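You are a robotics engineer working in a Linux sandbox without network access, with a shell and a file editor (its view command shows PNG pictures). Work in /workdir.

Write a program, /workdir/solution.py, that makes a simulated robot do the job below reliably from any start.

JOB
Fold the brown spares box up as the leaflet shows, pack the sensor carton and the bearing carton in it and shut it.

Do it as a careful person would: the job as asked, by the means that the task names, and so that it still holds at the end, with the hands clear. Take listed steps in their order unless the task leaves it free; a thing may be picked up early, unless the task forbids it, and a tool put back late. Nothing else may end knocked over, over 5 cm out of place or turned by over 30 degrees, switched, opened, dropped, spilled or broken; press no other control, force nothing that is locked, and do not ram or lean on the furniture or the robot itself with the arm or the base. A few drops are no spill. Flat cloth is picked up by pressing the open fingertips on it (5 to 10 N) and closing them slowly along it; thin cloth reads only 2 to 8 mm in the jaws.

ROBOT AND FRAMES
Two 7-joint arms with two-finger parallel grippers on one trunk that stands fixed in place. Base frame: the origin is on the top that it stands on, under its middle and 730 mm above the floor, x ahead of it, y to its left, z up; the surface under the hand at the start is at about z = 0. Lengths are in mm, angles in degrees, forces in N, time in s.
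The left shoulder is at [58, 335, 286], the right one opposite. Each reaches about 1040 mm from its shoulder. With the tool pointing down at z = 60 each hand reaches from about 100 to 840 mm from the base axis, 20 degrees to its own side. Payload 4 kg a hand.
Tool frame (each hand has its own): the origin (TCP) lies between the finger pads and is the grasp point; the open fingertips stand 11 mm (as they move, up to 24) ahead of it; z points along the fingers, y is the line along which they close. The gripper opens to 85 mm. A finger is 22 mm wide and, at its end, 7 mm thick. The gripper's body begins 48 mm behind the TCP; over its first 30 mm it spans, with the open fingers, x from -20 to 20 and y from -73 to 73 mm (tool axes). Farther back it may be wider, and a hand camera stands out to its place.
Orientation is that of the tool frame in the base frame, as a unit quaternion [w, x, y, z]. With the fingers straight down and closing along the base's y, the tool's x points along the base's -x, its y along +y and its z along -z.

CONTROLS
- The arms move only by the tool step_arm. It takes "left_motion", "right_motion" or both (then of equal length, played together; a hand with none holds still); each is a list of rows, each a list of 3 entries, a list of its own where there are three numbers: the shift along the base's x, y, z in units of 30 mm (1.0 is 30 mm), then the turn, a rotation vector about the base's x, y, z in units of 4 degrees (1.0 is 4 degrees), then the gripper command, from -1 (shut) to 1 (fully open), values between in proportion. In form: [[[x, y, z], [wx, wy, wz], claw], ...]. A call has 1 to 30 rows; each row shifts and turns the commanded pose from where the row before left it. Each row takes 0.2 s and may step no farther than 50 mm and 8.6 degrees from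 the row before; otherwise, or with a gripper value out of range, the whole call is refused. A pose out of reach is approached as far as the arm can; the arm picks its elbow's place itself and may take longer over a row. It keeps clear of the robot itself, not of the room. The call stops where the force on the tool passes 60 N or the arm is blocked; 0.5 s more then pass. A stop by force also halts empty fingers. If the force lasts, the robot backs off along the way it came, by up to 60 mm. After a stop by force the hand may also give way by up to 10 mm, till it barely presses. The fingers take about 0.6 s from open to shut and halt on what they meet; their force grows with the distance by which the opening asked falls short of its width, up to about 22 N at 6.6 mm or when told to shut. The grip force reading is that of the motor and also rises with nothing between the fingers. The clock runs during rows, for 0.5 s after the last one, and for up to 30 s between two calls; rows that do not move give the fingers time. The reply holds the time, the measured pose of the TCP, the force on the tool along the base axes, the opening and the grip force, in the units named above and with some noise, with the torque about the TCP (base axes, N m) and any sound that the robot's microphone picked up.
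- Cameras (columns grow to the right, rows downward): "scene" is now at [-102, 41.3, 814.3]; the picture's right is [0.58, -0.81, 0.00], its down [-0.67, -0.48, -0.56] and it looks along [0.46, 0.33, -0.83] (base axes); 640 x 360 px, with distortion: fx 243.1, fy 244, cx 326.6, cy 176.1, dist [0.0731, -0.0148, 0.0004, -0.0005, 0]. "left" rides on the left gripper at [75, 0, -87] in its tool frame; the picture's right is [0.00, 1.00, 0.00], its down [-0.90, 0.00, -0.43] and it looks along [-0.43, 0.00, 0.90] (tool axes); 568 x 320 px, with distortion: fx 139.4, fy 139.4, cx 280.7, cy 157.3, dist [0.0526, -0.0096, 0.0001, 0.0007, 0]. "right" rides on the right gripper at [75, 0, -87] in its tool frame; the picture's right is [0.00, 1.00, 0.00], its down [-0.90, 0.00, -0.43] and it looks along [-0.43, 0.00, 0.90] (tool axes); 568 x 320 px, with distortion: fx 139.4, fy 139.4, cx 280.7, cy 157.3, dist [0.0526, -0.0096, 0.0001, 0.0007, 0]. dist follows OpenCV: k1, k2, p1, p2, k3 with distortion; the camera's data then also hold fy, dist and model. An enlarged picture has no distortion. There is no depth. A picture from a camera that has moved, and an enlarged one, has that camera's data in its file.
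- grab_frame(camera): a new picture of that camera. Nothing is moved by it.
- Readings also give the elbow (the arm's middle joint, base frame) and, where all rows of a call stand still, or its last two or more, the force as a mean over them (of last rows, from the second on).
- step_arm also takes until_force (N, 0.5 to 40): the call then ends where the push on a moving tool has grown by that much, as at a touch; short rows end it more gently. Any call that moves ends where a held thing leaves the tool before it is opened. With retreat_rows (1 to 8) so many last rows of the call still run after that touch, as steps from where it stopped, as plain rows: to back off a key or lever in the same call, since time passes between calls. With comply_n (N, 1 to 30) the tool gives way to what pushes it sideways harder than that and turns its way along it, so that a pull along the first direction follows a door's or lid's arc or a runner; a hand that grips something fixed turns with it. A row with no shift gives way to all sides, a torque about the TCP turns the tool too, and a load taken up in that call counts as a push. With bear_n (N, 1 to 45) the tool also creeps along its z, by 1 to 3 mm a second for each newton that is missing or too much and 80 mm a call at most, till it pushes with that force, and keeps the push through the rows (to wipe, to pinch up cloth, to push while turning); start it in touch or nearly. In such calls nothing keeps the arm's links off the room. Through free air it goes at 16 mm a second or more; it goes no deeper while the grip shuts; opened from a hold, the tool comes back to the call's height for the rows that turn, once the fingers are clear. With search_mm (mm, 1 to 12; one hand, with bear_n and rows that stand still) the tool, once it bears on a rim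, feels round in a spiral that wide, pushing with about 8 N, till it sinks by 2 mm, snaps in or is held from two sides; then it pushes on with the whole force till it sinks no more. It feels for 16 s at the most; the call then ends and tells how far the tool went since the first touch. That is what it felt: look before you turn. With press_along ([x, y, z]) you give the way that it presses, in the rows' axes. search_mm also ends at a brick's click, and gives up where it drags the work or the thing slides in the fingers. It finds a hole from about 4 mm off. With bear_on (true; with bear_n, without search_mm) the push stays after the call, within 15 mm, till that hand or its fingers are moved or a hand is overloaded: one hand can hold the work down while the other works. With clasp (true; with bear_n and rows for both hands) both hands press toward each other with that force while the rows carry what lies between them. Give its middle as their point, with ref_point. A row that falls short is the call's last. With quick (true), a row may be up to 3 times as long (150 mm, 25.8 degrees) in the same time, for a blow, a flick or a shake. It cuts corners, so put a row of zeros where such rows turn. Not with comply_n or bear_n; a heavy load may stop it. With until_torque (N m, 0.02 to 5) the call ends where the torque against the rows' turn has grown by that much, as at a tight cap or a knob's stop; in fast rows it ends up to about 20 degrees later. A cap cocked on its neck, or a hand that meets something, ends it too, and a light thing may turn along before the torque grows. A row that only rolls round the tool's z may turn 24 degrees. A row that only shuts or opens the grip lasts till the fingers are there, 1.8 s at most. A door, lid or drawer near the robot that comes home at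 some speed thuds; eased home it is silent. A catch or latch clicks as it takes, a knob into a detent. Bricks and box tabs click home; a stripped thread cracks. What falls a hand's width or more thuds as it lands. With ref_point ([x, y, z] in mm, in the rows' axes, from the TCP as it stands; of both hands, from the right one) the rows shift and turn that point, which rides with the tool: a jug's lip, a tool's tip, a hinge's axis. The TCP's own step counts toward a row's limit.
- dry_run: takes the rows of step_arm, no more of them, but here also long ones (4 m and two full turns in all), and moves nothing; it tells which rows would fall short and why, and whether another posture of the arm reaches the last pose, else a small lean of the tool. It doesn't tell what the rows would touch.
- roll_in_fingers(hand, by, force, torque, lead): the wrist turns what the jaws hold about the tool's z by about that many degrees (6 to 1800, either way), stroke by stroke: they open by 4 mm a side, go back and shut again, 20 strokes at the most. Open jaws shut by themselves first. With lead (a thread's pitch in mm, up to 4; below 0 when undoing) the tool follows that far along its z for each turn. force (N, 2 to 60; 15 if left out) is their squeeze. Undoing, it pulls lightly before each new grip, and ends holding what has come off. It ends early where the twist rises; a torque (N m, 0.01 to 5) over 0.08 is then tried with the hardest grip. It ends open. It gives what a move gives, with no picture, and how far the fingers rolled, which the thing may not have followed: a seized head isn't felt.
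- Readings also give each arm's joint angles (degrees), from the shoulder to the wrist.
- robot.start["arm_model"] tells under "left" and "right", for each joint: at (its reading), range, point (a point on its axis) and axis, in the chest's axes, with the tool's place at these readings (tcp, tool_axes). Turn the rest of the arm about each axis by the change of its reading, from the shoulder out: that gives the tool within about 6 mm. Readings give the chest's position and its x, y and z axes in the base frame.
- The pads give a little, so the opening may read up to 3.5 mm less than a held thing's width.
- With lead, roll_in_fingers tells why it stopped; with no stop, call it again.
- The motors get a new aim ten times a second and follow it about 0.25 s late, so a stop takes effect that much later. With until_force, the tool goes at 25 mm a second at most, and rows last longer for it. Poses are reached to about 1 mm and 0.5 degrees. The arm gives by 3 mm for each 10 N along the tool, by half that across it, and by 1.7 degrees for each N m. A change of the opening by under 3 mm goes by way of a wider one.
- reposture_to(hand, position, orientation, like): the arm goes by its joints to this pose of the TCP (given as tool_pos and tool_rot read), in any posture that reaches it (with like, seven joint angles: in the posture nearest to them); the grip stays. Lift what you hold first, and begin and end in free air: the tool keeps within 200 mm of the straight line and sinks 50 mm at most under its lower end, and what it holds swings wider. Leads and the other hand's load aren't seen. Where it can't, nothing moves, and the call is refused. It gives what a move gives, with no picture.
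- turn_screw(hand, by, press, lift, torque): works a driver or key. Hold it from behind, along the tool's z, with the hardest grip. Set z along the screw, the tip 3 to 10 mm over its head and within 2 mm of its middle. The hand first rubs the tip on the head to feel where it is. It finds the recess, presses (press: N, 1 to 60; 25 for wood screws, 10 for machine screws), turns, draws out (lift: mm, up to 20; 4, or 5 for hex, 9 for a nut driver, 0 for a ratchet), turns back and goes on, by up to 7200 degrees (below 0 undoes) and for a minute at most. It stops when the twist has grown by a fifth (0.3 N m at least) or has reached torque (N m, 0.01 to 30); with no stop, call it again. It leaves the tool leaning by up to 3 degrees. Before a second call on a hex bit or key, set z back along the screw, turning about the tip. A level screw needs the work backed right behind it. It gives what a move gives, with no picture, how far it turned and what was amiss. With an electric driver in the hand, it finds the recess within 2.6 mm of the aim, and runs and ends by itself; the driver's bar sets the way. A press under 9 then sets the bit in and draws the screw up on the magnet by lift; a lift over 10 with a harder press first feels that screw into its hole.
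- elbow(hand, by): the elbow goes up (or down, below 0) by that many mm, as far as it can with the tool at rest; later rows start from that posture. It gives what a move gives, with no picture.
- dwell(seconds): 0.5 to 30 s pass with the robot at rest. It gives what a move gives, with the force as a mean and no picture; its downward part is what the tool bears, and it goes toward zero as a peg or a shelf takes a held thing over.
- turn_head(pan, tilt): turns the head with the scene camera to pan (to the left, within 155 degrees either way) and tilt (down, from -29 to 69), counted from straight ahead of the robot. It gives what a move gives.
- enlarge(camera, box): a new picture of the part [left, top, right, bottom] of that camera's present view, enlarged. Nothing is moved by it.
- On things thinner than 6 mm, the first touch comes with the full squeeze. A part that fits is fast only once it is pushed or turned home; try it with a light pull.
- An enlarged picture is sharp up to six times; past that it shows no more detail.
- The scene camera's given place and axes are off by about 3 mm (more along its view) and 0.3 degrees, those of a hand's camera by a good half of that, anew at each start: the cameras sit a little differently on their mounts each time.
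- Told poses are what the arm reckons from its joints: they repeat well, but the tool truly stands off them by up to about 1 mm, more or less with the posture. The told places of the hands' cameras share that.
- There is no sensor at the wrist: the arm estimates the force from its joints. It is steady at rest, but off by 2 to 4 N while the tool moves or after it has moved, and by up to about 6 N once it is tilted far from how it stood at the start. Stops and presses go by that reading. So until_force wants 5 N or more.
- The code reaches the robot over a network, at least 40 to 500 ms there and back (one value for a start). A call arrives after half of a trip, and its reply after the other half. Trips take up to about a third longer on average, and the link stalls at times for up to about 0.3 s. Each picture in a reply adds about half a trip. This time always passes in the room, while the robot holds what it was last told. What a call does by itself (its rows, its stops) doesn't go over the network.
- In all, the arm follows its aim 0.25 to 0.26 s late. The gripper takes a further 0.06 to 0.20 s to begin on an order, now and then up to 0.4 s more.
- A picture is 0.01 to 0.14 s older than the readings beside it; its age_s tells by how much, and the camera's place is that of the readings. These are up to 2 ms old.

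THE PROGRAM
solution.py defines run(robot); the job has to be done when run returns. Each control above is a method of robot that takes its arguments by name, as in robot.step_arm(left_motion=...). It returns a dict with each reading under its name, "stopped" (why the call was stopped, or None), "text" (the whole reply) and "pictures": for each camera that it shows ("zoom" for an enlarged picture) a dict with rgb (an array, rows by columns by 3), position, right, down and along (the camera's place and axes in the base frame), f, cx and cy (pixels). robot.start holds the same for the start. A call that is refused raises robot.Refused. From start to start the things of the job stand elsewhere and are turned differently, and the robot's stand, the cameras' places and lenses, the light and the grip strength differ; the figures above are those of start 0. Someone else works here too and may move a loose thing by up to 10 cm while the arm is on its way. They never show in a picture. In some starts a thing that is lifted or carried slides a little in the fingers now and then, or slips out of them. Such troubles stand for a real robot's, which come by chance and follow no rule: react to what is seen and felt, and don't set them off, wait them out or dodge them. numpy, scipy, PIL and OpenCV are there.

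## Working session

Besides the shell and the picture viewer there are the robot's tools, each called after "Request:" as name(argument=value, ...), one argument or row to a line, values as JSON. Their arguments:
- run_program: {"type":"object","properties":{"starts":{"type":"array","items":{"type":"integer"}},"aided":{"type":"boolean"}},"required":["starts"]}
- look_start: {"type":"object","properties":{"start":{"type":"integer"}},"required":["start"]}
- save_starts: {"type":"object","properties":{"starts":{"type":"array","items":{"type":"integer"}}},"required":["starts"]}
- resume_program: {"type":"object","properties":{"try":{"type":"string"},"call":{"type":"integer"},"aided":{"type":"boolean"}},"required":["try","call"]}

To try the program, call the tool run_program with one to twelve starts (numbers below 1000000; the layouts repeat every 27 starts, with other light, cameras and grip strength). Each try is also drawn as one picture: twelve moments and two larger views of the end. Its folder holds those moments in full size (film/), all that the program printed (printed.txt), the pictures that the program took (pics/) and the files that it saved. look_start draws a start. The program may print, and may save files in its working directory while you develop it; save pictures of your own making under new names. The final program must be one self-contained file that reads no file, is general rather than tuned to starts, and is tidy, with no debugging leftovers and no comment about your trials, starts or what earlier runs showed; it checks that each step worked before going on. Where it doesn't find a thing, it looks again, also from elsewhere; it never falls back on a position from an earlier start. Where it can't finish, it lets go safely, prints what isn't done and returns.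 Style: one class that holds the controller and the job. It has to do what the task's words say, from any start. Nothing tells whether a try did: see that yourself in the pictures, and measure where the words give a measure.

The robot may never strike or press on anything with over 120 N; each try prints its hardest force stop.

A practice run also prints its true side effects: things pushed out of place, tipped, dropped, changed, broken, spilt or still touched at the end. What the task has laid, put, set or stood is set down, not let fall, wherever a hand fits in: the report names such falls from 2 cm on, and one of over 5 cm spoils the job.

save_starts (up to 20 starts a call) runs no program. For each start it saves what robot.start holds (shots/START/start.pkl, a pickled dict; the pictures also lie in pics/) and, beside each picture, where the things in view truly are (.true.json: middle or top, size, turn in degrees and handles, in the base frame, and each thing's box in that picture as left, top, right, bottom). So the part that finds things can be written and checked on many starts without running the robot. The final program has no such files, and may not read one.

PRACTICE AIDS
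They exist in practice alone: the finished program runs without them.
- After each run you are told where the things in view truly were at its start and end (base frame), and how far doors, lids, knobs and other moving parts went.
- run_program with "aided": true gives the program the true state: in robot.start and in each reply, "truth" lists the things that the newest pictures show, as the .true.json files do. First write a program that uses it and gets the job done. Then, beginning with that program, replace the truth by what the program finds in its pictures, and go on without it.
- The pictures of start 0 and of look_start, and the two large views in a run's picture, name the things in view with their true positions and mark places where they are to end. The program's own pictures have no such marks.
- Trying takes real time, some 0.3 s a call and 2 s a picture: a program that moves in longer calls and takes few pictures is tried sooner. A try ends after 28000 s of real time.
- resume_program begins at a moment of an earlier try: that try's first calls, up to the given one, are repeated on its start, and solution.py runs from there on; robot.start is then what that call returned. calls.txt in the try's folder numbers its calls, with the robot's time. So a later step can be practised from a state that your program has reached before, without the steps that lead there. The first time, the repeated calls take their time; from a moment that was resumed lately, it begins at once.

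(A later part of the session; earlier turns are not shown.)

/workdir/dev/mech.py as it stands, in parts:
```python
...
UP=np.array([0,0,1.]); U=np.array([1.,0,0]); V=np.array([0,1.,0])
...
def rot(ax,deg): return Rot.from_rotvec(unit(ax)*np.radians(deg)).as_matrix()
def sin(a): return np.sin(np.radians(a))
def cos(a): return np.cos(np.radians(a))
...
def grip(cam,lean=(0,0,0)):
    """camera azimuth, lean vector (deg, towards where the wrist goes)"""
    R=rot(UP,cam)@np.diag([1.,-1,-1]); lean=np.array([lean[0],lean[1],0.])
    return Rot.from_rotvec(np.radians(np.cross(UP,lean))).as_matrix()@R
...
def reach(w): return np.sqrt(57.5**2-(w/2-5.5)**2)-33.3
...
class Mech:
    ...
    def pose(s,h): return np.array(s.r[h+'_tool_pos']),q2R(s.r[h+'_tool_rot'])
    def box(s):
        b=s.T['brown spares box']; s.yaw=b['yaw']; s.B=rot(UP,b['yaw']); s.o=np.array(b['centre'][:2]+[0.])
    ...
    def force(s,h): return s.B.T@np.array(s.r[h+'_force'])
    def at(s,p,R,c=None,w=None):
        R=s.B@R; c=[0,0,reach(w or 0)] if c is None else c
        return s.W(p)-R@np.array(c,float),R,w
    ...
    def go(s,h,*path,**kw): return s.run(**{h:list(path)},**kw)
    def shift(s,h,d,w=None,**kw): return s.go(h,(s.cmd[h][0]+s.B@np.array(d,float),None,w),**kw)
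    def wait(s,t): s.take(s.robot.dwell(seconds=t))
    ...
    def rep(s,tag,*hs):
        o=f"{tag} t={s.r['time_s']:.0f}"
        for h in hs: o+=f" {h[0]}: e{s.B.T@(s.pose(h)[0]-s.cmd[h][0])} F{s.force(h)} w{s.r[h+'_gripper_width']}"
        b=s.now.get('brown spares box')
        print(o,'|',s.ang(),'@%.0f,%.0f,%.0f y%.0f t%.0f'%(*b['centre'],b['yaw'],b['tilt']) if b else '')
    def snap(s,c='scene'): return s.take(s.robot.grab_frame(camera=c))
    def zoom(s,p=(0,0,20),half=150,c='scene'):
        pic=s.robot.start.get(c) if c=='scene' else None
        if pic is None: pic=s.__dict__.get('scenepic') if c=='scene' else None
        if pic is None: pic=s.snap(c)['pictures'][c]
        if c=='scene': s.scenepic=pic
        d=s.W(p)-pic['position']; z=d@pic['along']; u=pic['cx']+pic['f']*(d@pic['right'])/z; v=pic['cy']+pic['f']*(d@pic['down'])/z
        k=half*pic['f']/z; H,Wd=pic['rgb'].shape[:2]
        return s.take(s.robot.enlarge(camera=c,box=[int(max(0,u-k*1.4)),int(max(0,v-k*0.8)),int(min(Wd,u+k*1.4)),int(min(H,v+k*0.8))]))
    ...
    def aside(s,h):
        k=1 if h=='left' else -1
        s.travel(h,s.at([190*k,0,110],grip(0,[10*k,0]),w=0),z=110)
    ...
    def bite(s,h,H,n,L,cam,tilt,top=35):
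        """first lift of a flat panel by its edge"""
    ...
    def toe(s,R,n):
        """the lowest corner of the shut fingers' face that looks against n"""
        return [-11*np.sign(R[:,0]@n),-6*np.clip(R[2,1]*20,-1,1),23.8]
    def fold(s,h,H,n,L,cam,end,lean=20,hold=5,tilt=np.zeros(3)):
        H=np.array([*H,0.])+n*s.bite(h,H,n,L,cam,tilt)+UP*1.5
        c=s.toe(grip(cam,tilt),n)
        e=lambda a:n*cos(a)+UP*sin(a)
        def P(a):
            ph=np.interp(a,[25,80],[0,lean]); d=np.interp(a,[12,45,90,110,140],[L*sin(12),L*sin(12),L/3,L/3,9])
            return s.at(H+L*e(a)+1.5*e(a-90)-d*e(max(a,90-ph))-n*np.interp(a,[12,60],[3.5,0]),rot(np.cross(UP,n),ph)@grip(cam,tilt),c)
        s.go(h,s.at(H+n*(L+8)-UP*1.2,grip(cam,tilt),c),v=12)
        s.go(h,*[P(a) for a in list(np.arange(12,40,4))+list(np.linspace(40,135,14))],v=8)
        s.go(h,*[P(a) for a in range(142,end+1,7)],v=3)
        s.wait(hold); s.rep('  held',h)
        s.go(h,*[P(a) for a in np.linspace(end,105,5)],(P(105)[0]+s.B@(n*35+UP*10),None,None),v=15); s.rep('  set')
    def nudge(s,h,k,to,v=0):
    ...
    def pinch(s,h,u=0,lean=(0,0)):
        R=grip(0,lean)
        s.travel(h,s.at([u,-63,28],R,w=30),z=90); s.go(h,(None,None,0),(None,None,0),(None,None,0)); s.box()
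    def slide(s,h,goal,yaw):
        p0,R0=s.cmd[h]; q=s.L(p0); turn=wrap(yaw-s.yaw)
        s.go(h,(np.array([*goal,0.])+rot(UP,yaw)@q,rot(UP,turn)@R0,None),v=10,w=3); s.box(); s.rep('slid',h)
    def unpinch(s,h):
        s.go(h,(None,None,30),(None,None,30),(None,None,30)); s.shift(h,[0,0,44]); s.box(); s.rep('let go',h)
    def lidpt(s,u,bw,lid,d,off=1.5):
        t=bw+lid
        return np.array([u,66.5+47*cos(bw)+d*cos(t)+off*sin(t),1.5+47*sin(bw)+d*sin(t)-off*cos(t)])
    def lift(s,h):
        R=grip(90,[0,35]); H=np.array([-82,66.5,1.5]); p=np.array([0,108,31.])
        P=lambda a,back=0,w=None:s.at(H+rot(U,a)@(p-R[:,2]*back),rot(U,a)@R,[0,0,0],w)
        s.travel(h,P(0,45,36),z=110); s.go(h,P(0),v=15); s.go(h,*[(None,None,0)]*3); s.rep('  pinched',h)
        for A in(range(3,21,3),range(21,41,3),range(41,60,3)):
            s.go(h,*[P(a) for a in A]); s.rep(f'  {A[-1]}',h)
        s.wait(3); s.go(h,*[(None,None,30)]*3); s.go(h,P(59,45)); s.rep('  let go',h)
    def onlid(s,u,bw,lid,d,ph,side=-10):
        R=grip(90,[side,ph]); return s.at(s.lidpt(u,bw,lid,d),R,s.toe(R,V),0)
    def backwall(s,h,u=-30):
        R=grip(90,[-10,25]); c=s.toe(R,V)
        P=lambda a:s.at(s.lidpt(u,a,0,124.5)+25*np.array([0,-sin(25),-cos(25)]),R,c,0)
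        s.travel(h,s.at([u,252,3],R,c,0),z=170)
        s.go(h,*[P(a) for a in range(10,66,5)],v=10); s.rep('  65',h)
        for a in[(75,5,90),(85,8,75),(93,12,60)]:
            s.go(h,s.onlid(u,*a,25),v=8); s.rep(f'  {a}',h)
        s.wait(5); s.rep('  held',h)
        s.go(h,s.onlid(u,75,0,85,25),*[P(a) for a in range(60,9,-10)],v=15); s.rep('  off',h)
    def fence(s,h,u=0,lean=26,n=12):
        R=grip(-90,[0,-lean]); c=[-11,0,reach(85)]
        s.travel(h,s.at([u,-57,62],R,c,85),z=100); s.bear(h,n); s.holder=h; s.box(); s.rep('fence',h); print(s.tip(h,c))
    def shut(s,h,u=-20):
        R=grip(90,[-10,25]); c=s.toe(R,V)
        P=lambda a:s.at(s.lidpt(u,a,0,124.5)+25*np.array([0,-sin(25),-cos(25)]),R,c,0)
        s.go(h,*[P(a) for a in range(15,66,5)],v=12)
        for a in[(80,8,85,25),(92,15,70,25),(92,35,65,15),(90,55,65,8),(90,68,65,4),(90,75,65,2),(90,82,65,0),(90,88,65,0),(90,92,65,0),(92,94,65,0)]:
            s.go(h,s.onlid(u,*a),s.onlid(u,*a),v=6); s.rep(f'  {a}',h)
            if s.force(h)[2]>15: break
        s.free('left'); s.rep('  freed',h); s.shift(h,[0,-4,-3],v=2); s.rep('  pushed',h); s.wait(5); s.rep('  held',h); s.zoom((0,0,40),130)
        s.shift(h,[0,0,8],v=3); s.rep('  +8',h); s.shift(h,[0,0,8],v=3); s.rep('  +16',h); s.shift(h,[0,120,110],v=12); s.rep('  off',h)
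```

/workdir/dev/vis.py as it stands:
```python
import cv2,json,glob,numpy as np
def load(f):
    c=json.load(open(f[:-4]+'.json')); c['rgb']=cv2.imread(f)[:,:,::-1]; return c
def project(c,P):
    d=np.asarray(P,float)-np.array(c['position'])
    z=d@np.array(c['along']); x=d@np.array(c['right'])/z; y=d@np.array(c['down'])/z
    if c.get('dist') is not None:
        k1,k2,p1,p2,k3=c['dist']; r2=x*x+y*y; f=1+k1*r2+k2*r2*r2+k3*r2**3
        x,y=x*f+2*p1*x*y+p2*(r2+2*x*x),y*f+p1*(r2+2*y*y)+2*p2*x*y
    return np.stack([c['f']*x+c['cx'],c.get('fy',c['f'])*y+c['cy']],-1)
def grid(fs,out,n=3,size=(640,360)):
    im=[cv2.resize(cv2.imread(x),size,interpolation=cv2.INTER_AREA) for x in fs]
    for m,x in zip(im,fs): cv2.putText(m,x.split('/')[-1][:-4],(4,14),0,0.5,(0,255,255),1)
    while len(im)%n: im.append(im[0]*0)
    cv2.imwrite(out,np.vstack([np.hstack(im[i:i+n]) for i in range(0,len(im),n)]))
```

```bash
cd /workdir
python - <<'E'
s=open('dev/mech.py').read()
s=s.replace("""s.go(h,*[P(a) for a in list(np.arange(12,40,4))+list(np.linspace(40,135,14))],v=8)
        s.go(h,*[P(a) for a in range(142,end+1,7)],v=3)""","""s.go(h,*[P(a) for a in list(np.arange(12,40,4))+list(np.linspace(40,min(end,135),14))],v=8)
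        if end>=142: s.go(h,*[P(a) for a in range(142,end+1,7)],v=3)""")
s=s.replace("H=np.array([*H,0.])+n*s.bite(h,H,n,L,cam,tilt)+UP*1.5","H=np.array([*H,0.])+n*(s.bite(h,H,n,L,cam,tilt) if edge is None else edge)+UP*1.5").replace("hold=5,tilt=np.zeros(3)):","hold=5,tilt=np.zeros(3),edge=None):")
s=s.replace("np.linspace(end,105,5)],(P(105)[0]","np.linspace(end,min(105,end-45),5)],(P(min(105,end-45))[0]")
s=s.replace("R=grip(90,[0,35]); H=np.array([-82,66.5,1.5]); p=np.array([0,108,31.])","R=rot(V,7)@grip(90,[0,35]); H=np.array([-82,66.5,1.5]); p=rot(V,7)@np.array([0,108,31.])")
i=s.index("    def onlid(")
j=s.index("    def backwall(")
s=s[:i]+'''    def onlid(s,u,bw,lid,d,ph,side=-12):
        R=grip(90,[side,ph]); t=bw+lid; n=np.array([0,sin(t),-cos(t)])
        c=[-11*np.clip(R[:,0]@n*20,-1,1),-6*np.clip(R[:,1]@n*20,-1,1),23.8]
        return s.at(s.lidpt(u,bw,lid,d),R,c,0)
    def onflap(s,u,lid,fl,r=25,off=1.5):
        t=90+lid+fl; p=s.lidpt(u,90,lid,124.5,0)+np.array([0,r*cos(t)+off*sin(t),r*sin(t)-off*cos(t)])
        return s.at(p,grip(-90,[0,-20]),[-11,0,reach(85)],85)
'''+s[j:]
i=s.index("    def shut(")
s=s[:i]+'''    def shut(s,h,u=-35,ul=15):
        R=grip(90,[-10,25]); c=s.toe(R,V); o='left'
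        P=lambda a:s.at(s.lidpt(u,a,0,124.5)+25*np.array([0,-sin(25),-cos(25)]),R,c,0)
        s.go(h,*[P(a) for a in range(15,66,5)],v=12)
        s.go(h,*[s.onlid(u,*a) for a in[(80,8,85,25),(92,15,70,25),(92,35,65,18),(92,50,65,15)]],v=7); s.rep('  50',h)
        s.cmd[o]=s.pose(o); s.shift(o,[0,-35,15]); s.cmd[o]=s.pose(o); s.holder=None; s.rep('  unheld',h); s.box()
        s.go(h,s.onlid(u,91,62,65,15),v=5); s.rep('  62',h)
        s.go(o,s.onflap(ul,62,55,25,25),s.onflap(ul,62,55),v=12); s.rep('  at flap',h,o)
        for A in(range(60,81,5),range(85,113,5)): s.go(o,*[s.onflap(ul,62,a) for a in A],v=4); s.rep(f'  {A[-1]}',h,o)
        A=np.linspace(63,73,6)
        s.run(left=[s.onflap(ul,a,111) for a in A],right=[s.onlid(u,90,a,65,15) for a in A]); s.rep('  in',h,o); s.zoom((0,0,40),130)
        s.shift(o,[0,-30,15],v=6); s.shift(o,[40,-20,60]); s.rep('  left off',h)
        for a in[(90,80,65,10),(91,86,65,5),(92,91,65,0),(92,95,65,0)]:
            s.go(h,s.onlid(u,*a),s.onlid(u,*a),v=4); s.rep(f'  {a}',h)
            if s.force(h)[2]>15: break
        s.wait(5); s.rep('  held',h)
        s.shift(h,[0,0,8],v=3); s.rep('  +8',h); s.shift(h,[0,0,8],v=3); s.rep('  +16',h); s.shift(h,[0,120,110],v=12); s.rep('  off',h)
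'''
s=s.replace("def fence(s,h,u=0,lean=26,n=12)","def fence(s,h,u=15,lean=35,n=12)").replace("s.at([u,-57,62],R,c,85)","s.at([u,-61,62],R,c,85)")
open('dev/mech.py','w').write(s)
E
cat > dev/tail.py <<'E'
def run(robot):
    s=Mech(robot); s.snap(); s.box(); s.holder='left'
    s.fold('right',(-40,238),V,39,90,115,edge=0); 
    s.aside('right')
    s.pinch('left',20,(10,0)); s.slide('left',(370,260),105)
    s.lift('right'); s.backwall('right')
    s.unpinch('left'); s.fence('left')
    s.shut('right')
    s.wait(5); s.rep('end'); s.zoom((0,0,40),150)
E
cat dev/mech.py dev/tail.py > solution.py; sed -n '186,199p' runs/023_start11/calls.txt | tr '\n' ';'
```

```text
186 344.4 s step_arm;187 346.6 s step_arm;188 351.2 s step_arm;189 352.2 s step_arm;190 353.1 s step_arm;191 355.3 s step_arm;192 360.1 s step_arm;193 361.7 s dwell;194 362.9 s step_arm;195 363.9 s step_arm;196 368.9 s step_arm;197 371.9 s step_arm;198 377.6 s dwell;199 380.0 s step_arm;
```

Request:
resume_program(
  try="023_start11",
  call=194,
  aided=true,
)

```text
start 11: the program ran to its end; ended at 481 s after 52 calls; force stops 0; side effects: none; picture: runs/031_start11/film.png
truly, at the start (base frame, mm): brown spares box middle [320.0, 314.0, 2.0], turned 85.0 degrees; sensor carton middle [229.0, 518.0, 10.0], turned 53.0 degrees; brown spares box inside top [319.0, 315.0, 3.0], turned 85.0 degrees; bearing carton middle [396.0, 543.0, 10.0], turned 164.0 degrees; brown spares box left front ear middle [402.0, 197.0, 2.0], turned to -0.0 degrees (shut 90.0, open 0.0); brown spares box left side middle [310.0, 205.0, 2.0], turned to 0.0 degrees (shut 90.0, open 0.0); brown spares box right side middle [330.0, 424.0, 2.0], turned to 0.0 degrees (shut 90.0, open 0.0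); brown spares box left back ear middle [221.0, 213.0, 2.0], turned to 0.0 degrees (shut 90.0, open 0.0); brown spares box right front ear middle [422.0, 416.0, 2.0], turned to -0.0 degrees (shut 90.0, open 0.0); brown spares box right back ear middle [241.0, 432.0, 2.0], turned to 0.0 degrees (shut 90.0, open 0.0); brown spares box front wall middle [410.0, 306.0, 2.0], turned to -0.0 degrees (shut 90.0, open 0.0); brown spares box wall top middle [437.0, 304.0, 2.0], turned to -0.0 degrees (shut 90.0, open 0.0); brown spares box inner wall middle [463.0, 301.0, 2.0], turned to -0.0 degrees (shut 90.0, open 0.0); orange t-shirt middle [265.0, -202.0, 13.0], its own corners (two of the hem, then the upper outer ends) [[434.0, -37.0, 16.0], [442.0, -377.0, 8.0], [223.0, -330.0, 1.0], [125.0, -14.0, 5.0]], the middle of its top edge [162.0, -294.0, 2.0], 55% lying open; brown spares box left lid wing middle [134.0, 232.0, 2.0], turned to 0.0 degrees (shut 90.0, open 0.0); brown spares box back wall middle [230.0, 323.0, 2.0], turned to -0.0 degrees (shut 90.0, open 0.0)
truly, at the end (base frame, mm): brown spares box middle [384.0, 265.0, 2.0], turned 110.0 degrees; sensor carton middle [229.0, 518.0, 10.0], turned 53.0 degrees; brown spares box inside top [382.0, 264.0, 3.0], turned 110.0 degrees; bearing carton middle [396.0, 543.0, 10.0], turned 164.0 degrees; brown spares box lid flap middle [334.0, 247.0, 173.0], turned to 24.8 degrees (shut 90.0, open 0.0); brown spares box lid middle [309.0, 237.0, 98.0], turned to 52.4 degrees (shut 90.0, open 0.0); brown spares box wall top middle [444.0, 287.0, 49.0], turned to 85.4 degrees (shut 90.0, open 0.0); brown spares box right front ear middle [424.0, 341.0, 25.0], turned to 89.6 degrees (shut 90.0, open 0.0); brown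 spares box left lid wing middle [353.0, 168.0, 97.0], turned to 97.1 degrees (shut 90.0, open 0.0); brown spares box front wall middle [447.0, 288.0, 25.0], turned to 89.4 degrees (shut 90.0, open 0.0); brown spares box inner wall middle [440.0, 286.0, 26.0], turned to 93.7 degrees (shut 90.0, open 0.0); brown spares box right lid wing middle [298.0, 317.0, 97.0], turned to 101.2 degrees (shut 90.0, open 0.0); brown spares box left front ear middle [463.0, 233.0, 25.0], turned to 89.6 degrees (shut 90.0, open 0.0); brown spares box right side middle [354.0, 346.0, 25.0], turned to 90.3 degrees (shut 90.0, open 0.0); brown spares box back wall middle [308.0, 237.0, 20.0], turned to 51.9 degrees (shut 90.0, open 0.0); brown spares box left back ear middle [344.0, 186.0, 25.0], turned to 86.4 degrees (shut 90.0, open 0.0)
truly, parts that move: brown spares box left front ear turns from 90 (shut) to 0 (open) degrees: -0 at the start, -73.9 to 142.3 on the way, 89.6 at the end; brown spares box left side turns from 90 (shut) to 0 (open) degrees: 0 at the start, 0 to 159.3 on the way, 89.1 at the end; brown spares box right side turns from 90 (shut) to 0 (open) degrees: 0 at the start, 0 to 161.1 on the way, 90.3 at the end; brown spares box left back ear turns from 90 (shut) to 0 (open) degrees: 0 at the start, -73.9 to 143.8 on the way, 86.4 at the end; brown spares box right front ear turns from 90 (shut) to 0 (open) degrees: -0 at the start, -78.9 to 142.4 on the way, 89.6 at the end; brown spares box right back ear turns from 90 (shut) to 0 (open) degrees: 0 at the start, -78.9 to 151.2 on the way, 89.8 at the end; brown spares box front wall turns from 90 (shut) to 0 (open) degrees: -0 at the start, -0 to 90.6 on the way, 89.4 at the end; brown spares box wall top turns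 from 90 (shut) to 0 (open) degrees: -0 at the start, -0 to 98.2 on the way, 85.4 at the end
90 LID=50 RW=101 LW=97 FL=61 @371,261,2 y105 t0
  62 t=447 r: e[0.6 0.6 1.1] F[2.  0.8 0.4] w0.0 | LS=89 RFE=90 LFE=90 LBE=90 FW=89 WT=85 IW=94 BW=90 LID=60 RW=101 LW=97 FL=61 @372,262,2 y105 t0
  at flap t=449 r: e[0.5 0.7 0.6] F[0.5 0.1 0.5] w0.0 l: e[-0.7  0.8 -0.3] F[ 0.7 -2.6  0.2] w85.1 | LS=89 RFE=90 LFE=90 LBE=90 FW=89 WT=85 IW=94 BW=90 LID=61 RW=101 LW=97 FL=61 @372,262,2 y105 t0
  80 t=451 r: e[ 0.6  0.9 -0. ] F[-0.4  1.1  0.2] w0.0 l: e[ 0.1 -0.  -0.1] F[-0.3 -3.9  1. ] w85.1 | LS=89 RFE=90 LFE=90 LBE=90 FW=89 WT=85 IW=94 BW=90 LID=62 RW=101 LW=97 FL=76 @372,261,2 y105 t0
  110 t=452 r: e[0.8 0.9 0.4] F[0.7 2.2 1.2] w0.0 l: e[-0.2 -0.6 -0.1] F[-1.2 -5.4 -0.6] w85.1 | LS=89 RFE=90 LFE=90 LBE=89 FW=89 WT=85 IW=94 BW=88 LID=67 RW=101 LW=97 FL=84 @365,260,2 y105 t0
  in t=454 r: e[ 0.4  0.1 -0.4] F[1.9 1.8 0.3] w0.0 l: e[ 0.2 -0.1 -0.5] F[-0.8 -2.1  0.9] w85.1 | LS=89 RFE=90 LFE=90 LBE=90 FW=89 WT=85 IW=94 BW=90 LID=75 RW=101 LW=97 FL=72 @357,258,2 y105 t0
  left off t=458 r: e[0.6 0.1 0. ] F[2.1 1.2 1.3] w0.0 | LS=89 LFE=90 RBE=90 LBE=90 FW=89 WT=85 IW=94 BW=90 LID=75 RW=101 LW=97 FL=62 @357,258,2 y105 t0
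  (90, 80, 65, 10) t=459 r: e[0.6 0.9 0. ] F[ 1.2 -0.   1.2] w0.0 | LS=89 LFE=90 RBE=90 LBE=90 FW=89 WT=85 IW=94 BW=90 LID=80 RW=101 LW=97 FL=62 @365,259,2 y106 t0
  (91, 86, 65, 5) t=461 r: e[0.8 0.2 2.2] F[-0.4  1.8  3.6] w0.0 | LS=89 RFE=90 LFE=90 LBE=90 FW=89 WT=85 IW=94 BW=90 LID=84 RW=101 LW=97 FL=46 @373,260,2 y108 t0
  (92, 91, 65, 0) t=462 r: e[2.1 0.  6.4] F[ 1.   2.6 10.7] w0.0 | LS=89 RFE=90 LFE=90 LBE=90 FW=89 WT=85 IW=94 BW=90 LID=86 RW=101 LW=97 FL=26 @377,263,2 y108 t0
  (92, 95, 65, 0) t=463 r: e[ 2.2 -0.5  9.1] F[ 0.1  3.3 13.4] w0.0 | LS=89 RFE=90 LFE=90 LBE=90 FW=89 WT=85 IW=94 BW=90 LID=88 RW=101 LW=97 FL=8 @377,263,2 y108 t0
  held t=469 r: e[ 2.2 -0.6  9.1] F[ 0.6  2.1 12.6] w0.0 | LS=89 RFE=90 LFE=90 LBE=90 FW=89 WT=85 IW=94 BW=90 LID=88 RW=101 LW=97 FL=7 @377,263,2 y108 t0
  +8 t=470 r: e[ 1.5 -0.2  2. ] F[3.1 0.2 3.3] w0.0 | LS=89 RFE=90 LFE=90 LBE=90 FW=89 WT=85 IW=94 BW=90 LID=87 RW=101 LW=97 FL=13 @377,262,2 y108 t0
  +16 t=471 r: e[1.1 0.2 0.3] F[ 0.7  0.8 -1.5] w0.0 | LS=89 RFE=90 LFE=90 LBE=90 FW=89 WT=85 IW=94 BW=89 LID=85 RW=101 LW=97 FL=25 @377,262,2 y108 t0
  off t=475 r: e[1.1 0.9 0.6] F[ 0.7  0.2 -1. ] w0.0 | RS=90 RFE=90 LFE=90 LBE=86 FW=89 WT=85 IW=94 BW=52 LID=52 RW=101 LW=97 FL=25 @384,265,2 y110 t0
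end t=480 | RS=90 RFE=90 LFE=90 LBE=86 FW=89 WT=85 IW=94 BW=52 LID=52 RW=101 LW=97 FL=25 @384,265,2 y110 t0
```

```bash
cd /workdir
python - <<'E'
s=open('dev/mech.py').read()
i=s.index("    def onlid(")
j=s.index("    def onflap(")
s=s[:i]+'''    def onlid(s,u,bw,lid,d,ph,side=-12,cam=90,w=0):
        R=grip(cam,[side,ph]); t=bw+lid; n=np.array([0,sin(t),-cos(t)])
        c=[-11*np.clip(R[:,0]@n*20,-1,1),-(6+w/2)*np.clip(R[:,1]@n*20,-1,1),reach(w)]
        return s.at(s.lidpt(u,bw,lid,d),R,c,w)
    def astride(s,u,lid,back=0):
        """one finger behind the back wall, the other on the lid"""
        g=90-lid; ph=g+np.degrees(np.arcsin((12*cos(g)-1.5*sin(g))/85)); R=grip(0,[0,ph])
        return s.at([u,68+back,38],R,[0,42.5*np.sign(R[1,1]),reach(85)],85)
'''+s[j:]
i=s.index("    def shut(")
s=s[:i]+'''    def shut(s,h,u=-10,ul=0):
        R=grip(90,[-10,25]); c=s.toe(R,V); o='left'
        P=lambda a:s.at(s.lidpt(-30,a,0,124.5)+25*np.array([0,-sin(25),-cos(25)]),R,c,0)
        s.go(h,*[P(a) for a in range(15,66,5)],v=12)
        s.go(h,*[s.onlid(-30,*a) for a in[(80,8,85,25),(92,15,70,25),(92,35,65,22),(92,48,65,22)]],v=7); s.rep('  48',h)
        s.go(h,*[s.onlid(-30+20*t,91,48,65,22+8*t,-12+12*t,90-90*t) for t in np.linspace(0,1,13)]); s.rep('  turned',h)
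        s.go(h,*[s.onlid(u,91,48,65+20*t,30,0,0,85*t) for t in np.linspace(0,1,9)]); s.rep('  opened',h)
        s.go(h,s.astride(u,52,6),s.astride(u,54,0),v=6,w=3); s.rep('  astride',h)
        s.cmd[o]=s.pose(o); s.shift(o,[0,-35,15]); s.cmd[o]=s.pose(o); s.holder=None; s.rep('  unheld',h); s.box()
        s.go(h,s.astride(u,62),w=2); s.rep('  62',h)
        s.go(o,s.onflap(ul,62,55,25,25),s.onflap(ul,62,55),v=12); s.rep('  at flap',h,o)
        for A in(range(60,81,5),range(85,111,5)): s.go(o,*[s.onflap(ul,62,a) for a in A],v=4); s.rep(f'  {A[-1]}',h,o)
        A=np.linspace(63,73,6)
        s.run(left=[s.onflap(ul,a,110) for a in A],right=[s.astride(u,a) for a in A]); s.rep('  in',h,o); s.zoom((0,0,40),130)
        s.shift(o,[0,-30,15],v=6); s.shift(o,[40,-20,60]); s.rep('  left off',h)
        for a in[80,86,91,95]:
            s.go(h,s.astride(u,a),s.astride(u,a),w=2); s.rep(f'  {a}',h)
            if s.force(h)[2]>15: break
        s.wait(5); s.rep('  held',h)
        s.go(h,s.astride(u,84),w=2); s.rep('  84',h); s.go(h,s.astride(u,74),w=2); s.rep('  74',h);s.go(h,s.astride(u,74,12),v=3); s.rep('  back',h); s.shift(h,[0,120,110],v=12); s.rep('  off',h)
'''
s=s.replace("def fence(s,h,u=15","def fence(s,h,u=0")
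open('dev/mech.py','w').write(s)
E
cat > dev/tail.py <<'E'
def run(robot):
    s=Mech(robot); s.snap(); s.box(); s.w['left']=30
    s.fence('left')
    s.shut('right')
    s.wait(10); s.rep('end'); s.zoom((0,0,40),150)
E
cat dev/mech.py dev/tail.py > solution.py; sed -n '215,230p' runs/031_start11/calls.txt | tr '\n' ';'; grep -n "let go t=\|fence" runs/031_start11/printed.txt | cut -c1-60
```

```text
215 413.7 s step_arm;216 415.3 s step_arm;217 416.8 s step_arm;218 418.2 s step_arm;219 423.8 s dwell;220 427.8 s step_arm;221 429.4 s step_arm;222 430.3 s step_arm;223 433.7 s step_arm;224 434.9 s step_arm;225 439.9 s step_arm;226 444.8 s step_arm;227 445.6 s step_arm;228 446.8 s step_arm;229 449.0 s step_arm;230 450.6 s step_arm;8:  let go t=405 r: e[-0.4  0.4 -1.2] F[-0.5  0.3  0.4] w29.
16:let go t=430 l: e[ 0.3 -0.6  0.2] F[-0.6 -1.4  0.5] w30.4
17:fence t=435 l: e[0. 0. 0.] F[-1.3 -0.8  2.6] w85.1 | RS=9
```

Request:
resume_program(
  try="031_start11",
  call=222,
  aided=true,
)

```text
start 11: the program ran to its end; ended at 493 s after 27 calls; force stops 0; side effects: none; picture: runs/032_start11/film.png
truly, at the start (base frame, mm): brown spares box middle [320.0, 314.0, 2.0], turned 85.0 degrees; sensor carton middle [229.0, 518.0, 10.0], turned 53.0 degrees; brown spares box inside top [319.0, 315.0, 3.0], turned 85.0 degrees; bearing carton middle [396.0, 543.0, 10.0], turned 164.0 degrees; brown spares box left front ear middle [402.0, 197.0, 2.0], turned to -0.0 degrees (shut 90.0, open 0.0); brown spares box left side middle [310.0, 205.0, 2.0], turned to 0.0 degrees (shut 90.0, open 0.0); brown spares box right side middle [330.0, 424.0, 2.0], turned to 0.0 degrees (shut 90.0, open 0.0); brown spares box left back ear middle [221.0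, 213.0, 2.0], turned to 0.0 degrees (shut 90.0, open 0.0); brown spares box right front ear middle [422.0, 416.0, 2.0], turned to -0.0 degrees (shut 90.0, open 0.0); brown spares box right back ear middle [241.0, 432.0, 2.0], turned to 0.0 degrees (shut 90.0, open 0.0); brown spares box front wall middle [410.0, 306.0, 2.0], turned to -0.0 degrees (shut 90.0, open 0.0); brown spares box wall top middle [437.0, 304.0, 2.0], turned to -0.0 degrees (shut 90.0, open 0.0); brown spares box inner wall middle [463.0, 301.0, 2.0], turned to -0.0 degrees (shut 90.0, open 0.0); orange t-shirt middle [265.0, -202.0, 13.0], its own corners (two of the hem, then the upper outer ends) [[434.0, -37.0, 16.0], [442.0, -377.0, 8.0], [223.0, -330.0, 1.0], [125.0, -14.0, 5.0]], the middle of its top edge [162.0, -294.0, 2.0], 55% lying open; brown spares box left lid wing middle [134.0, 232.0, 2.0], turned to 0.0 degrees (shut 90.0, open 0.0); brown spares box back wall middle [230.0, 323.0, 2.0], turned to -0.0 degrees (shut 90.0, open 0.0)
truly, at the end (base frame, mm): brown spares box middle [402.0, 269.0, 2.0], turned 106.0 degrees; sensor carton middle [229.0, 518.0, 10.0], turned 53.0 degrees; brown spares box inside top [400.0, 268.0, 3.0], turned 106.0 degrees; bearing carton middle [396.0, 543.0, 10.0], turned 164.0 degrees; brown spares box inner wall middle [459.0, 285.0, 26.0], turned to 93.7 degrees (shut 90.0, open 0.0); brown spares box lid middle [316.0, 245.0, 99.0], turned to 45.1 degrees (shut 90.0, open 0.0); brown spares box lid flap middle [339.0, 252.0, 167.0], turned to 62.1 degrees (shut 90.0, open 0.0); brown spares box right side middle [378.0, 352.0, 25.0], turned to 90.3 degrees (shut 90.0, open 0.0); brown spares box left lid wing middle [354.0, 173.0, 100.0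], turned to 97.1 degrees (shut 90.0, open 0.0); brown spares box right lid wing middle [311.0, 325.0, 100.0], turned to 101.1 degrees (shut 90.0, open 0.0); brown spares box back wall middle [323.0, 247.0, 20.0], turned to 51.2 degrees (shut 90.0, open 0.0); brown spares box left side middle [425.0, 185.0, 25.0], turned to 89.1 degrees (shut 90.0, open 0.0); brown spares box right back ear middle [323.0, 309.0, 25.0], turned to 87.2 degrees (shut 90.0, open 0.0); box leaflet middle [-151.0, 314.0, 133.0], turned 96.0 degrees; orange t-shirt middle [265.0, -202.0, 13.0], its own corners (two of the hem, then the upper outer ends) [[434.0, -37.0, 16.0], [442.0, -377.0, 8.0], [223.0, -330.0, 1.0], [125.0, -14.0, 5.0]], the middle of its top edge [162.0, -294.0, 2.0], 55% lying open
truly, parts that move: brown spares box left front ear turns from 90 (shut) to 0 (open) degrees: -0 at the start, -0 to -0 on the way, -0 at the end; brown spares box left side turns from 90 (shut) to 0 (open) degrees: 0 at the start, 0 to 90 on the way, 89.1 at the end; brown spares box right side turns from 90 (shut) to 0 (open) degrees: 0 at the start, 0 to 90.3 on the way, 90.3 at the end; brown spares box left back ear turns from 90 (shut) to 0 (open) degrees: 0 at the start, 0 to 90.1 on the way, 86.3 at the end; brown spares box right front ear turns from 90 (shut) to 0 (open) degrees: -0 at the start, -0 to -0 on the way, -0 at the end; brown spares box right back ear turns from 90 (shut) to 0 (open) degrees: 0 at the start, 0 to 90.1 on the way, 87.2 at the end; brown spares box front wall turns from 90 (shut) to 0 (open) degrees: -0 at the start, -0 to -0 on the way, -0 at the end; brown spares box wall top turns from 90 (shut) to 0 (open) degrees: -0 at the start, -0 to 86.5 on the way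, 85.3 at the end
0 LBE=90 WT=85 IW=94 BW=90 LID=49 RW=101 LW=97 FL=61 @370,260,2 y105 t0
  astride t=453 r: e[ 1.1  1.2 -1.3] F[ 2.2  1.1 -0.9] w85.1 | RS=90 LS=89 RBE=90 LBE=90 WT=85 IW=94 BW=90 LID=54 RW=101 LW=97 FL=61 @370,260,3 y105 t1
  unheld t=454 r: e[ 1.   0.1 -1. ] F[1.5 0.2 1.1] w85.1 | RS=90 LS=89 RBE=90 LBE=90 WT=85 IW=94 BW=90 LID=52 RW=101 LW=97 FL=61 @375,261,2 y105 t0
  62 t=455 r: e[ 1.1  0.3 -1.5] F[2.1 1.  2.3] w85.1 | RS=90 LS=89 RBE=90 LBE=90 WT=85 IW=94 BW=90 LID=59 RW=101 LW=97 FL=61 @383,263,2 y105 t0
  at flap t=458 r: e[ 1.2  0.5 -1.5] F[3.1 1.2 0.9] w85.1 l: e[-0.3  0.1  1.5] F[-1.1 -2.5  0.1] w85.1 | RS=90 LS=89 RBE=90 LBE=90 WT=85 IW=94 BW=90 LID=59 RW=101 LW=97 FL=67 @383,263,2 y105 t0
  80 t=459 r: e[ 1.1  0.3 -1.5] F[2.5 0.9 0.9] w85.1 l: e[-0.3 -0.1  0.7] F[-1.6 -1.8  0.3] w85.1 | RS=90 LS=89 RBE=90 LBE=90 WT=85 IW=94 BW=90 LID=62 RW=101 LW=97 FL=78 @378,261,2 y105 t0
  110 t=461 r: e[ 1.1  1.  -1.3] F[0.8 2.1 1.1] w85.6 l: e[ 0.1 -1.4  0.8] F[-0.9 -5.9  0.7] w85.1 | RS=90 LS=89 RBE=90 LBE=90 WT=85 IW=94 BW=89 LID=63 RW=101 LW=97 FL=96 @373,260,2 y105 t0
  in t=463 r: e[1.3 1.1 0.5] F[-0.2  3.2  3.2] w86.0 l: e[-0.3 -1.7  2. ] F[ 1.4 -5.2  3.7] w85.1 | RS=90 LS=89 RBE=90 LBE=90 WT=85 IW=94 BW=90 LID=72 RW=101 LW=97 FL=96 @373,260,2 y105 t0
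  left off t=466 r: e[1.8 0.2 0.1] F[1.7 2.1 2.5] w85.1 | RS=90 LS=89 RBE=90 LBE=90 IW=94 BW=89 LID=73 RW=101 LW=97 FL=94 @377,262,2 y105 t0
  80 t=468 r: e[ 1.5 -2.1  7.5] F[-3.6  2.7 10.1] w86.5 | RS=90 LS=89 RBE=89 LBE=89 IW=94 BW=86 LID=77 RW=101 LW=97 FL=89 @380,263,2 y105 t0
  86 t=469 r: e[ 2.4 -4.9 14.6] F[-3.4  2.7 19.8] w85.6 | RS=90 LS=89 RBE=89 LBE=89 IW=94 BW=86 LID=77 RW=101 LW=97 FL=89 @381,263,1 y105 t0
  held t=475 r: e[ 2.5 -4.9 14.6] F[-1.8  1.2 19.3] w85.6 | RS=90 LS=89 RBE=89 LBE=89 IW=94 BW=85 LID=77 RW=101 LW=97 FL=89 @381,263,1 y105 t0
  84 t=476 r: e[ 2.7 -3.7 12.5] F[-3.1 -0.1 17.6] w86.5 | RS=90 LS=89 RBE=89 LBE=89 IW=94 BW=86 LID=77 RW=101 LW=97 FL=89 @381,263,1 y105 t0
  74 t=477 r: e[3.3 1.  2.8] F[2.  2.5 6.4] w84.7 | RS=90 LS=89 RBE=89 LBE=89 IW=94 BW=87 LID=75 RW=101 LW=97 FL=91 @381,264,2 y105 t0
  back t=479 r: e[ 0.8  0.1 -1.8] F[ 0.4 -2.7  0.4] w85.1 | RS=90 LS=89 RBE=89 LBE=89 IW=94 BW=86 LID=77 RW=101 LW=97 FL=89 @379,262,2 y105 t0
  off t=482 r: e[ 1.8  1.  -1. ] F[ 2.1 -0.8 -0.8] w85.1 | RS=90 LS=89 RBE=87 LBE=86 IW=94 BW=51 LID=45 RW=101 LW=97 FL=62 @402,269,2 y106 t0
end t=493 | RS=90 LS=89 RBE=87 LBE=86 IW=94 BW=51 LID=45 RW=101 LW=97 FL=62 @402,269,2 y106 t0
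```

```bash
cd /workdir; python - <<'E'
s=open('dev/mech.py').read()
s=s.replace('''        s.cmd[o]=s.pose(o); s.shift(o,[0,-35,15]); s.cmd[o]=s.pose(o); s.holder=None; s.rep('  unheld',h); s.box()
        s.go(h,s.astride(u,62),w=2); s.rep('  62',h)
''','''        s.go(h,s.astride(u,62),w=2); s.rep('  62',h)
        s.cmd[o]=s.pose(o); s.shift(o,[0,-35,25]); s.cmd[o]=s.pose(o); s.holder=None; s.rep('  unheld',h)
''')
s=s.replace("for A in(range(60,81,5),range(85,111,5)):","for A in(range(60,81,5),range(85,126,5)):").replace("s.onflap(ul,a,110) for a in A","s.onflap(ul,a,124,22) for a in A").replace("A=np.linspace(63,73,6)","A=np.linspace(63,75,7)")
open('dev/mech.py','w').write(s)
E
cat dev/mech.py dev/tail.py > solution.py
```

```text
(no output)
```

Request:
resume_program(
  try="031_start11",
  call=222,
  aided=true,
)

```text
start 11: the program ran to its end; ended at 497 s after 29 calls; force stops 0; side effects: none; picture: runs/033_start11/film.png
truly, at the start (base frame, mm): brown spares box middle [320.0, 314.0, 2.0], turned 85.0 degrees; sensor carton middle [229.0, 518.0, 10.0], turned 53.0 degrees; brown spares box inside top [319.0, 315.0, 3.0], turned 85.0 degrees; bearing carton middle [396.0, 543.0, 10.0], turned 164.0 degrees; brown spares box left front ear middle [402.0, 197.0, 2.0], turned to -0.0 degrees (shut 90.0, open 0.0); brown spares box left side middle [310.0, 205.0, 2.0], turned to 0.0 degrees (shut 90.0, open 0.0); brown spares box right side middle [330.0, 424.0, 2.0], turned to 0.0 degrees (shut 90.0, open 0.0); brown spares box left back ear middle [221.0, 213.0, 2.0], turned to 0.0 degrees (shut 90.0, open 0.0); brown spares box right front ear middle [422.0, 416.0, 2.0], turned to -0.0 degrees (shut 90.0, open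 0.0); brown spares box right back ear middle [241.0, 432.0, 2.0], turned to 0.0 degrees (shut 90.0, open 0.0); brown spares box front wall middle [410.0, 306.0, 2.0], turned to -0.0 degrees (shut 90.0, open 0.0); brown spares box wall top middle [437.0, 304.0, 2.0], turned to -0.0 degrees (shut 90.0, open 0.0); brown spares box inner wall middle [463.0, 301.0, 2.0], turned to -0.0 degrees (shut 90.0, open 0.0); orange t-shirt middle [265.0, -202.0, 13.0], its own corners (two of the hem, then the upper outer ends) [[434.0, -37.0, 16.0], [442.0, -377.0, 8.0], [223.0, -330.0, 1.0], [125.0, -14.0, 5.0]], the middle of its top edge [162.0, -294.0, 2.0], 55% lying open; brown spares box left lid wing middle [134.0, 232.0, 2.0], turned to 0.0 degrees (shut 90.0, open 0.0); brown spares box back wall middle [230.0, 323.0, 2.0], turned to -0.0 degrees (shut 90.0, open 0.0)
truly, at the end (base frame, mm): brown spares box middle [378.0, 261.0, 2.0], turned 105.0 degrees; sensor carton middle [229.0, 518.0, 10.0], turned 53.0 degrees; brown spares box inside top [376.0, 261.0, 3.0], turned 105.0 degrees; bearing carton middle [396.0, 543.0, 10.0], turned 164.0 degrees; brown spares box wall top middle [439.0, 278.0, 49.0], turned to 85.3 degrees (shut 90.0, open 0.0); brown spares box front wall middle [442.0, 279.0, 25.0], turned to 89.4 degrees (shut 90.0, open 0.0); brown spares box inner wall middle [436.0, 277.0, 26.0], turned to 93.8 degrees (shut 90.0, open 0.0); brown spares box lid middle [371.0, 260.0, 45.0], turned to 95.5 degrees (shut 90.0, open 0.0); brown spares box right lid wing middle [353.0, 336.0, 28.0], turned to 100.7 degrees (shut 90.0, open 0.0); brown spares box right side middle [356.0, 345.0, 25.0], turned to 90.3 degrees (shut 90.0, open 0.0); brown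 spares box back wall middle [313.0, 244.0, 25.0], turned to 87.5 degrees (shut 90.0, open 0.0); brown spares box left back ear middle [332.0, 187.0, 25.0], turned to 89.4 degrees (shut 90.0, open 0.0); brown spares box right back ear middle [301.0, 303.0, 25.0], turned to 89.4 degrees (shut 90.0, open 0.0); brown spares box left lid wing middle [394.0, 183.0, 28.0], turned to 97.1 degrees (shut 90.0, open 0.0); brown spares box left side middle [400.0, 178.0, 25.0], turned to 89.8 degrees (shut 90.0, open 0.0); box leaflet middle [-151.0, 314.0, 133.0], turned 96.0 degrees
truly, parts that move: brown spares box left front ear turns from 90 (shut) to 0 (open) degrees: -0 at the start, -0 to -0 on the way, -0 at the end; brown spares box left side turns from 90 (shut) to 0 (open) degrees: 0 at the start, 0 to 89.8 on the way, 89.8 at the end; brown spares box right side turns from 90 (shut) to 0 (open) degrees: 0 at the start, 0 to 90.3 on the way, 90.3 at the end; brown spares box left back ear turns from 90 (shut) to 0 (open) degrees: 0 at the start, 0 to 90.1 on the way, 89.4 at the end; brown spares box right front ear turns from 90 (shut) to 0 (open) degrees: -0 at the start, -0 to -0 on the way, -0 at the end; brown spares box right back ear turns from 90 (shut) to 0 (open) degrees: 0 at the start, 0 to 90.1 on the way, 89.4 at the end; brown spares box front wall turns from 90 (shut) to 0 (open) degrees: -0 at the start, -0 to 90 on the way, 89.4 at the end; brown spares box wall top turns from 90 (shut) to 0 (open) degrees: -0 at the start, -0 to 85.4 on the way, 85.3 at the end
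ld t=455 r: e[ 0.8  0.1 -1. ] F[1.9 0.2 2.1] w85.1 | RS=90 LS=89 RBE=90 LBE=90 FW=89 WT=85 IW=94 BW=90 LID=61 RW=101 LW=97 FL=61 @371,260,2 y105 t0
  at flap t=457 r: e[ 1.   0.6 -1.3] F[ 2.  -0.4  1.1] w85.1 l: e[-0.4 -0.8  0.8] F[-1.3 -2.3 -1.1] w85.1 | RS=90 LS=89 RBE=90 LBE=90 FW=89 WT=85 IW=94 BW=90 LID=62 RW=101 LW=97 FL=61 @371,260,2 y105 t0
  80 t=459 r: e[ 1.2  0.9 -1.5] F[2.5 0.8 0.8] w85.1 l: e[-0.1 -1.1  1.1] F[-1.7 -2.8 -0.1] w85.1 | RS=90 LS=89 RBE=90 LBE=90 FW=89 WT=85 IW=94 BW=90 LID=62 RW=101 LW=97 FL=73 @371,260,2 y105 t0
  125 t=461 r: e[ 1.3  1.7 -0.9] F[1.  3.2 2.2] w85.6 l: e[ 0.4 -2.3  0. ] F[-0.1 -6.5 -1. ] w85.1 | RS=90 LS=89 RBE=90 LBE=90 FW=89 WT=85 IW=94 BW=89 LID=64 RW=101 LW=97 FL=108 @368,260,2 y105 t0
  in t=464 r: e[1.4 1.3 0.2] F[1.7 3.3 4.1] w86.5 l: e[-0.  -1.8  0.8] F[ 1.1 -5.9  0.6] w85.1 | RS=90 LS=89 RBE=90 LBE=90 FW=89 WT=85 IW=94 BW=90 LID=74 RW=101 LW=97 FL=107 @368,260,2 y105 t0
  left off t=467 r: e[ 0.9  0.6 -0.9] F[0.6 1.  1.5] w85.1 | RS=90 LS=89 RBE=89 LBE=89 FW=89 WT=85 IW=94 BW=86 LID=78 RW=101 LW=97 @374,261,2 y105 t0
  80 t=468 r: e[ 1.5 -0.3 -1.5] F[0.5 0.8 1.8] w85.1 | RS=90 LS=89 RBE=89 LBE=89 FW=89 WT=85 IW=94 BW=86 LID=84 RW=101 LW=97 @376,262,2 y105 t0
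  86 t=470 r: e[ 1.4 -0.2 -1.8] F[0.4 0.2 2. ] w85.1 | RS=90 LS=89 RBE=89 LBE=89 FW=89 WT=85 IW=94 BW=87 LID=90 RW=101 LW=97 @377,262,2 y105 t0
  91 t=471 r: e[ 1.2  0.2 -1. ] F[0.7 0.6 2.5] w85.1 | RS=90 LS=89 RBE=89 LBE=90 FW=89 WT=85 IW=94 BW=88 LID=94 RW=101 LW=97 @378,262,2 y105 t0
  95 t=472 r: e[ 1.1 -1.4  1.3] F[1.6 0.5 4.6] w86.0 | RS=90 LS=90 RBE=89 LBE=90 FW=89 WT=85 IW=94 BW=88 LID=96 RW=101 LW=97 @378,262,2 y105 t0
  held t=478 r: e[ 1.2 -1.4  1.3] F[1.6 0.1 5. ] w86.0 | RS=90 LS=90 RBE=89 LBE=90 FW=89 WT=85 IW=94 BW=88 LID=96 RW=101 LW=97 @378,262,2 y105 t0
  84 t=480 r: e[ 1.5 -0.9 -1. ] F[ 0.7  0.7 -0.4] w85.1 | RS=90 LS=90 RBE=89 LBE=89 FW=89 WT=85 IW=94 BW=88 LID=96 RW=101 LW=97 @378,261,2 y105 t0
  74 t=481 r: e[ 1.3  0.1 -1.6] F[ 1.  -0.9 -1.4] w85.1 | RS=90 LS=90 RBE=89 LBE=89 FW=89 WT=85 IW=94 BW=88 LID=96 RW=101 LW=97 @378,261,2 y105 t0
  back t=483 r: e[ 1.9  0.1 -2.1] F[ 1.9 -0.9  0.9] w85.1 | RS=90 LS=90 RBE=89 LBE=89 FW=89 WT=85 IW=94 BW=88 LID=96 RW=101 LW=97 @378,261,2 y105 t0
  off t=486 r: e[ 1.6  0.6 -1.3] F[ 1.4 -1.2 -1.3] w85.1 | RS=90 LS=90 RBE=89 LBE=89 FW=89 WT=85 IW=94 BW=88 LID=96 RW=101 LW=97 @378,261,2 y105 t0
end t=497 | RS=90 LS=90 RBE=89 LBE=89 FW=89 WT=85 IW=94 BW=88 LID=96 RW=101 LW=97 @378,261,2 y105 t0
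```

```bash
cd /workdir; cp dev/mech.py dev/mech_033.py; ls runs/033_start11/pics; cd dev; python -c "
import vis,glob
vis.grid(sorted(glob.glob('../runs/033_start11/pics/*zoom.png')),'../pics/a.png',2)"
```

```text
268_scene.json
268_scene.png
283_scene.json
283_scene.png
284_zoom.json
284_zoom.png
298_zoom.json
298_zoom.png
```

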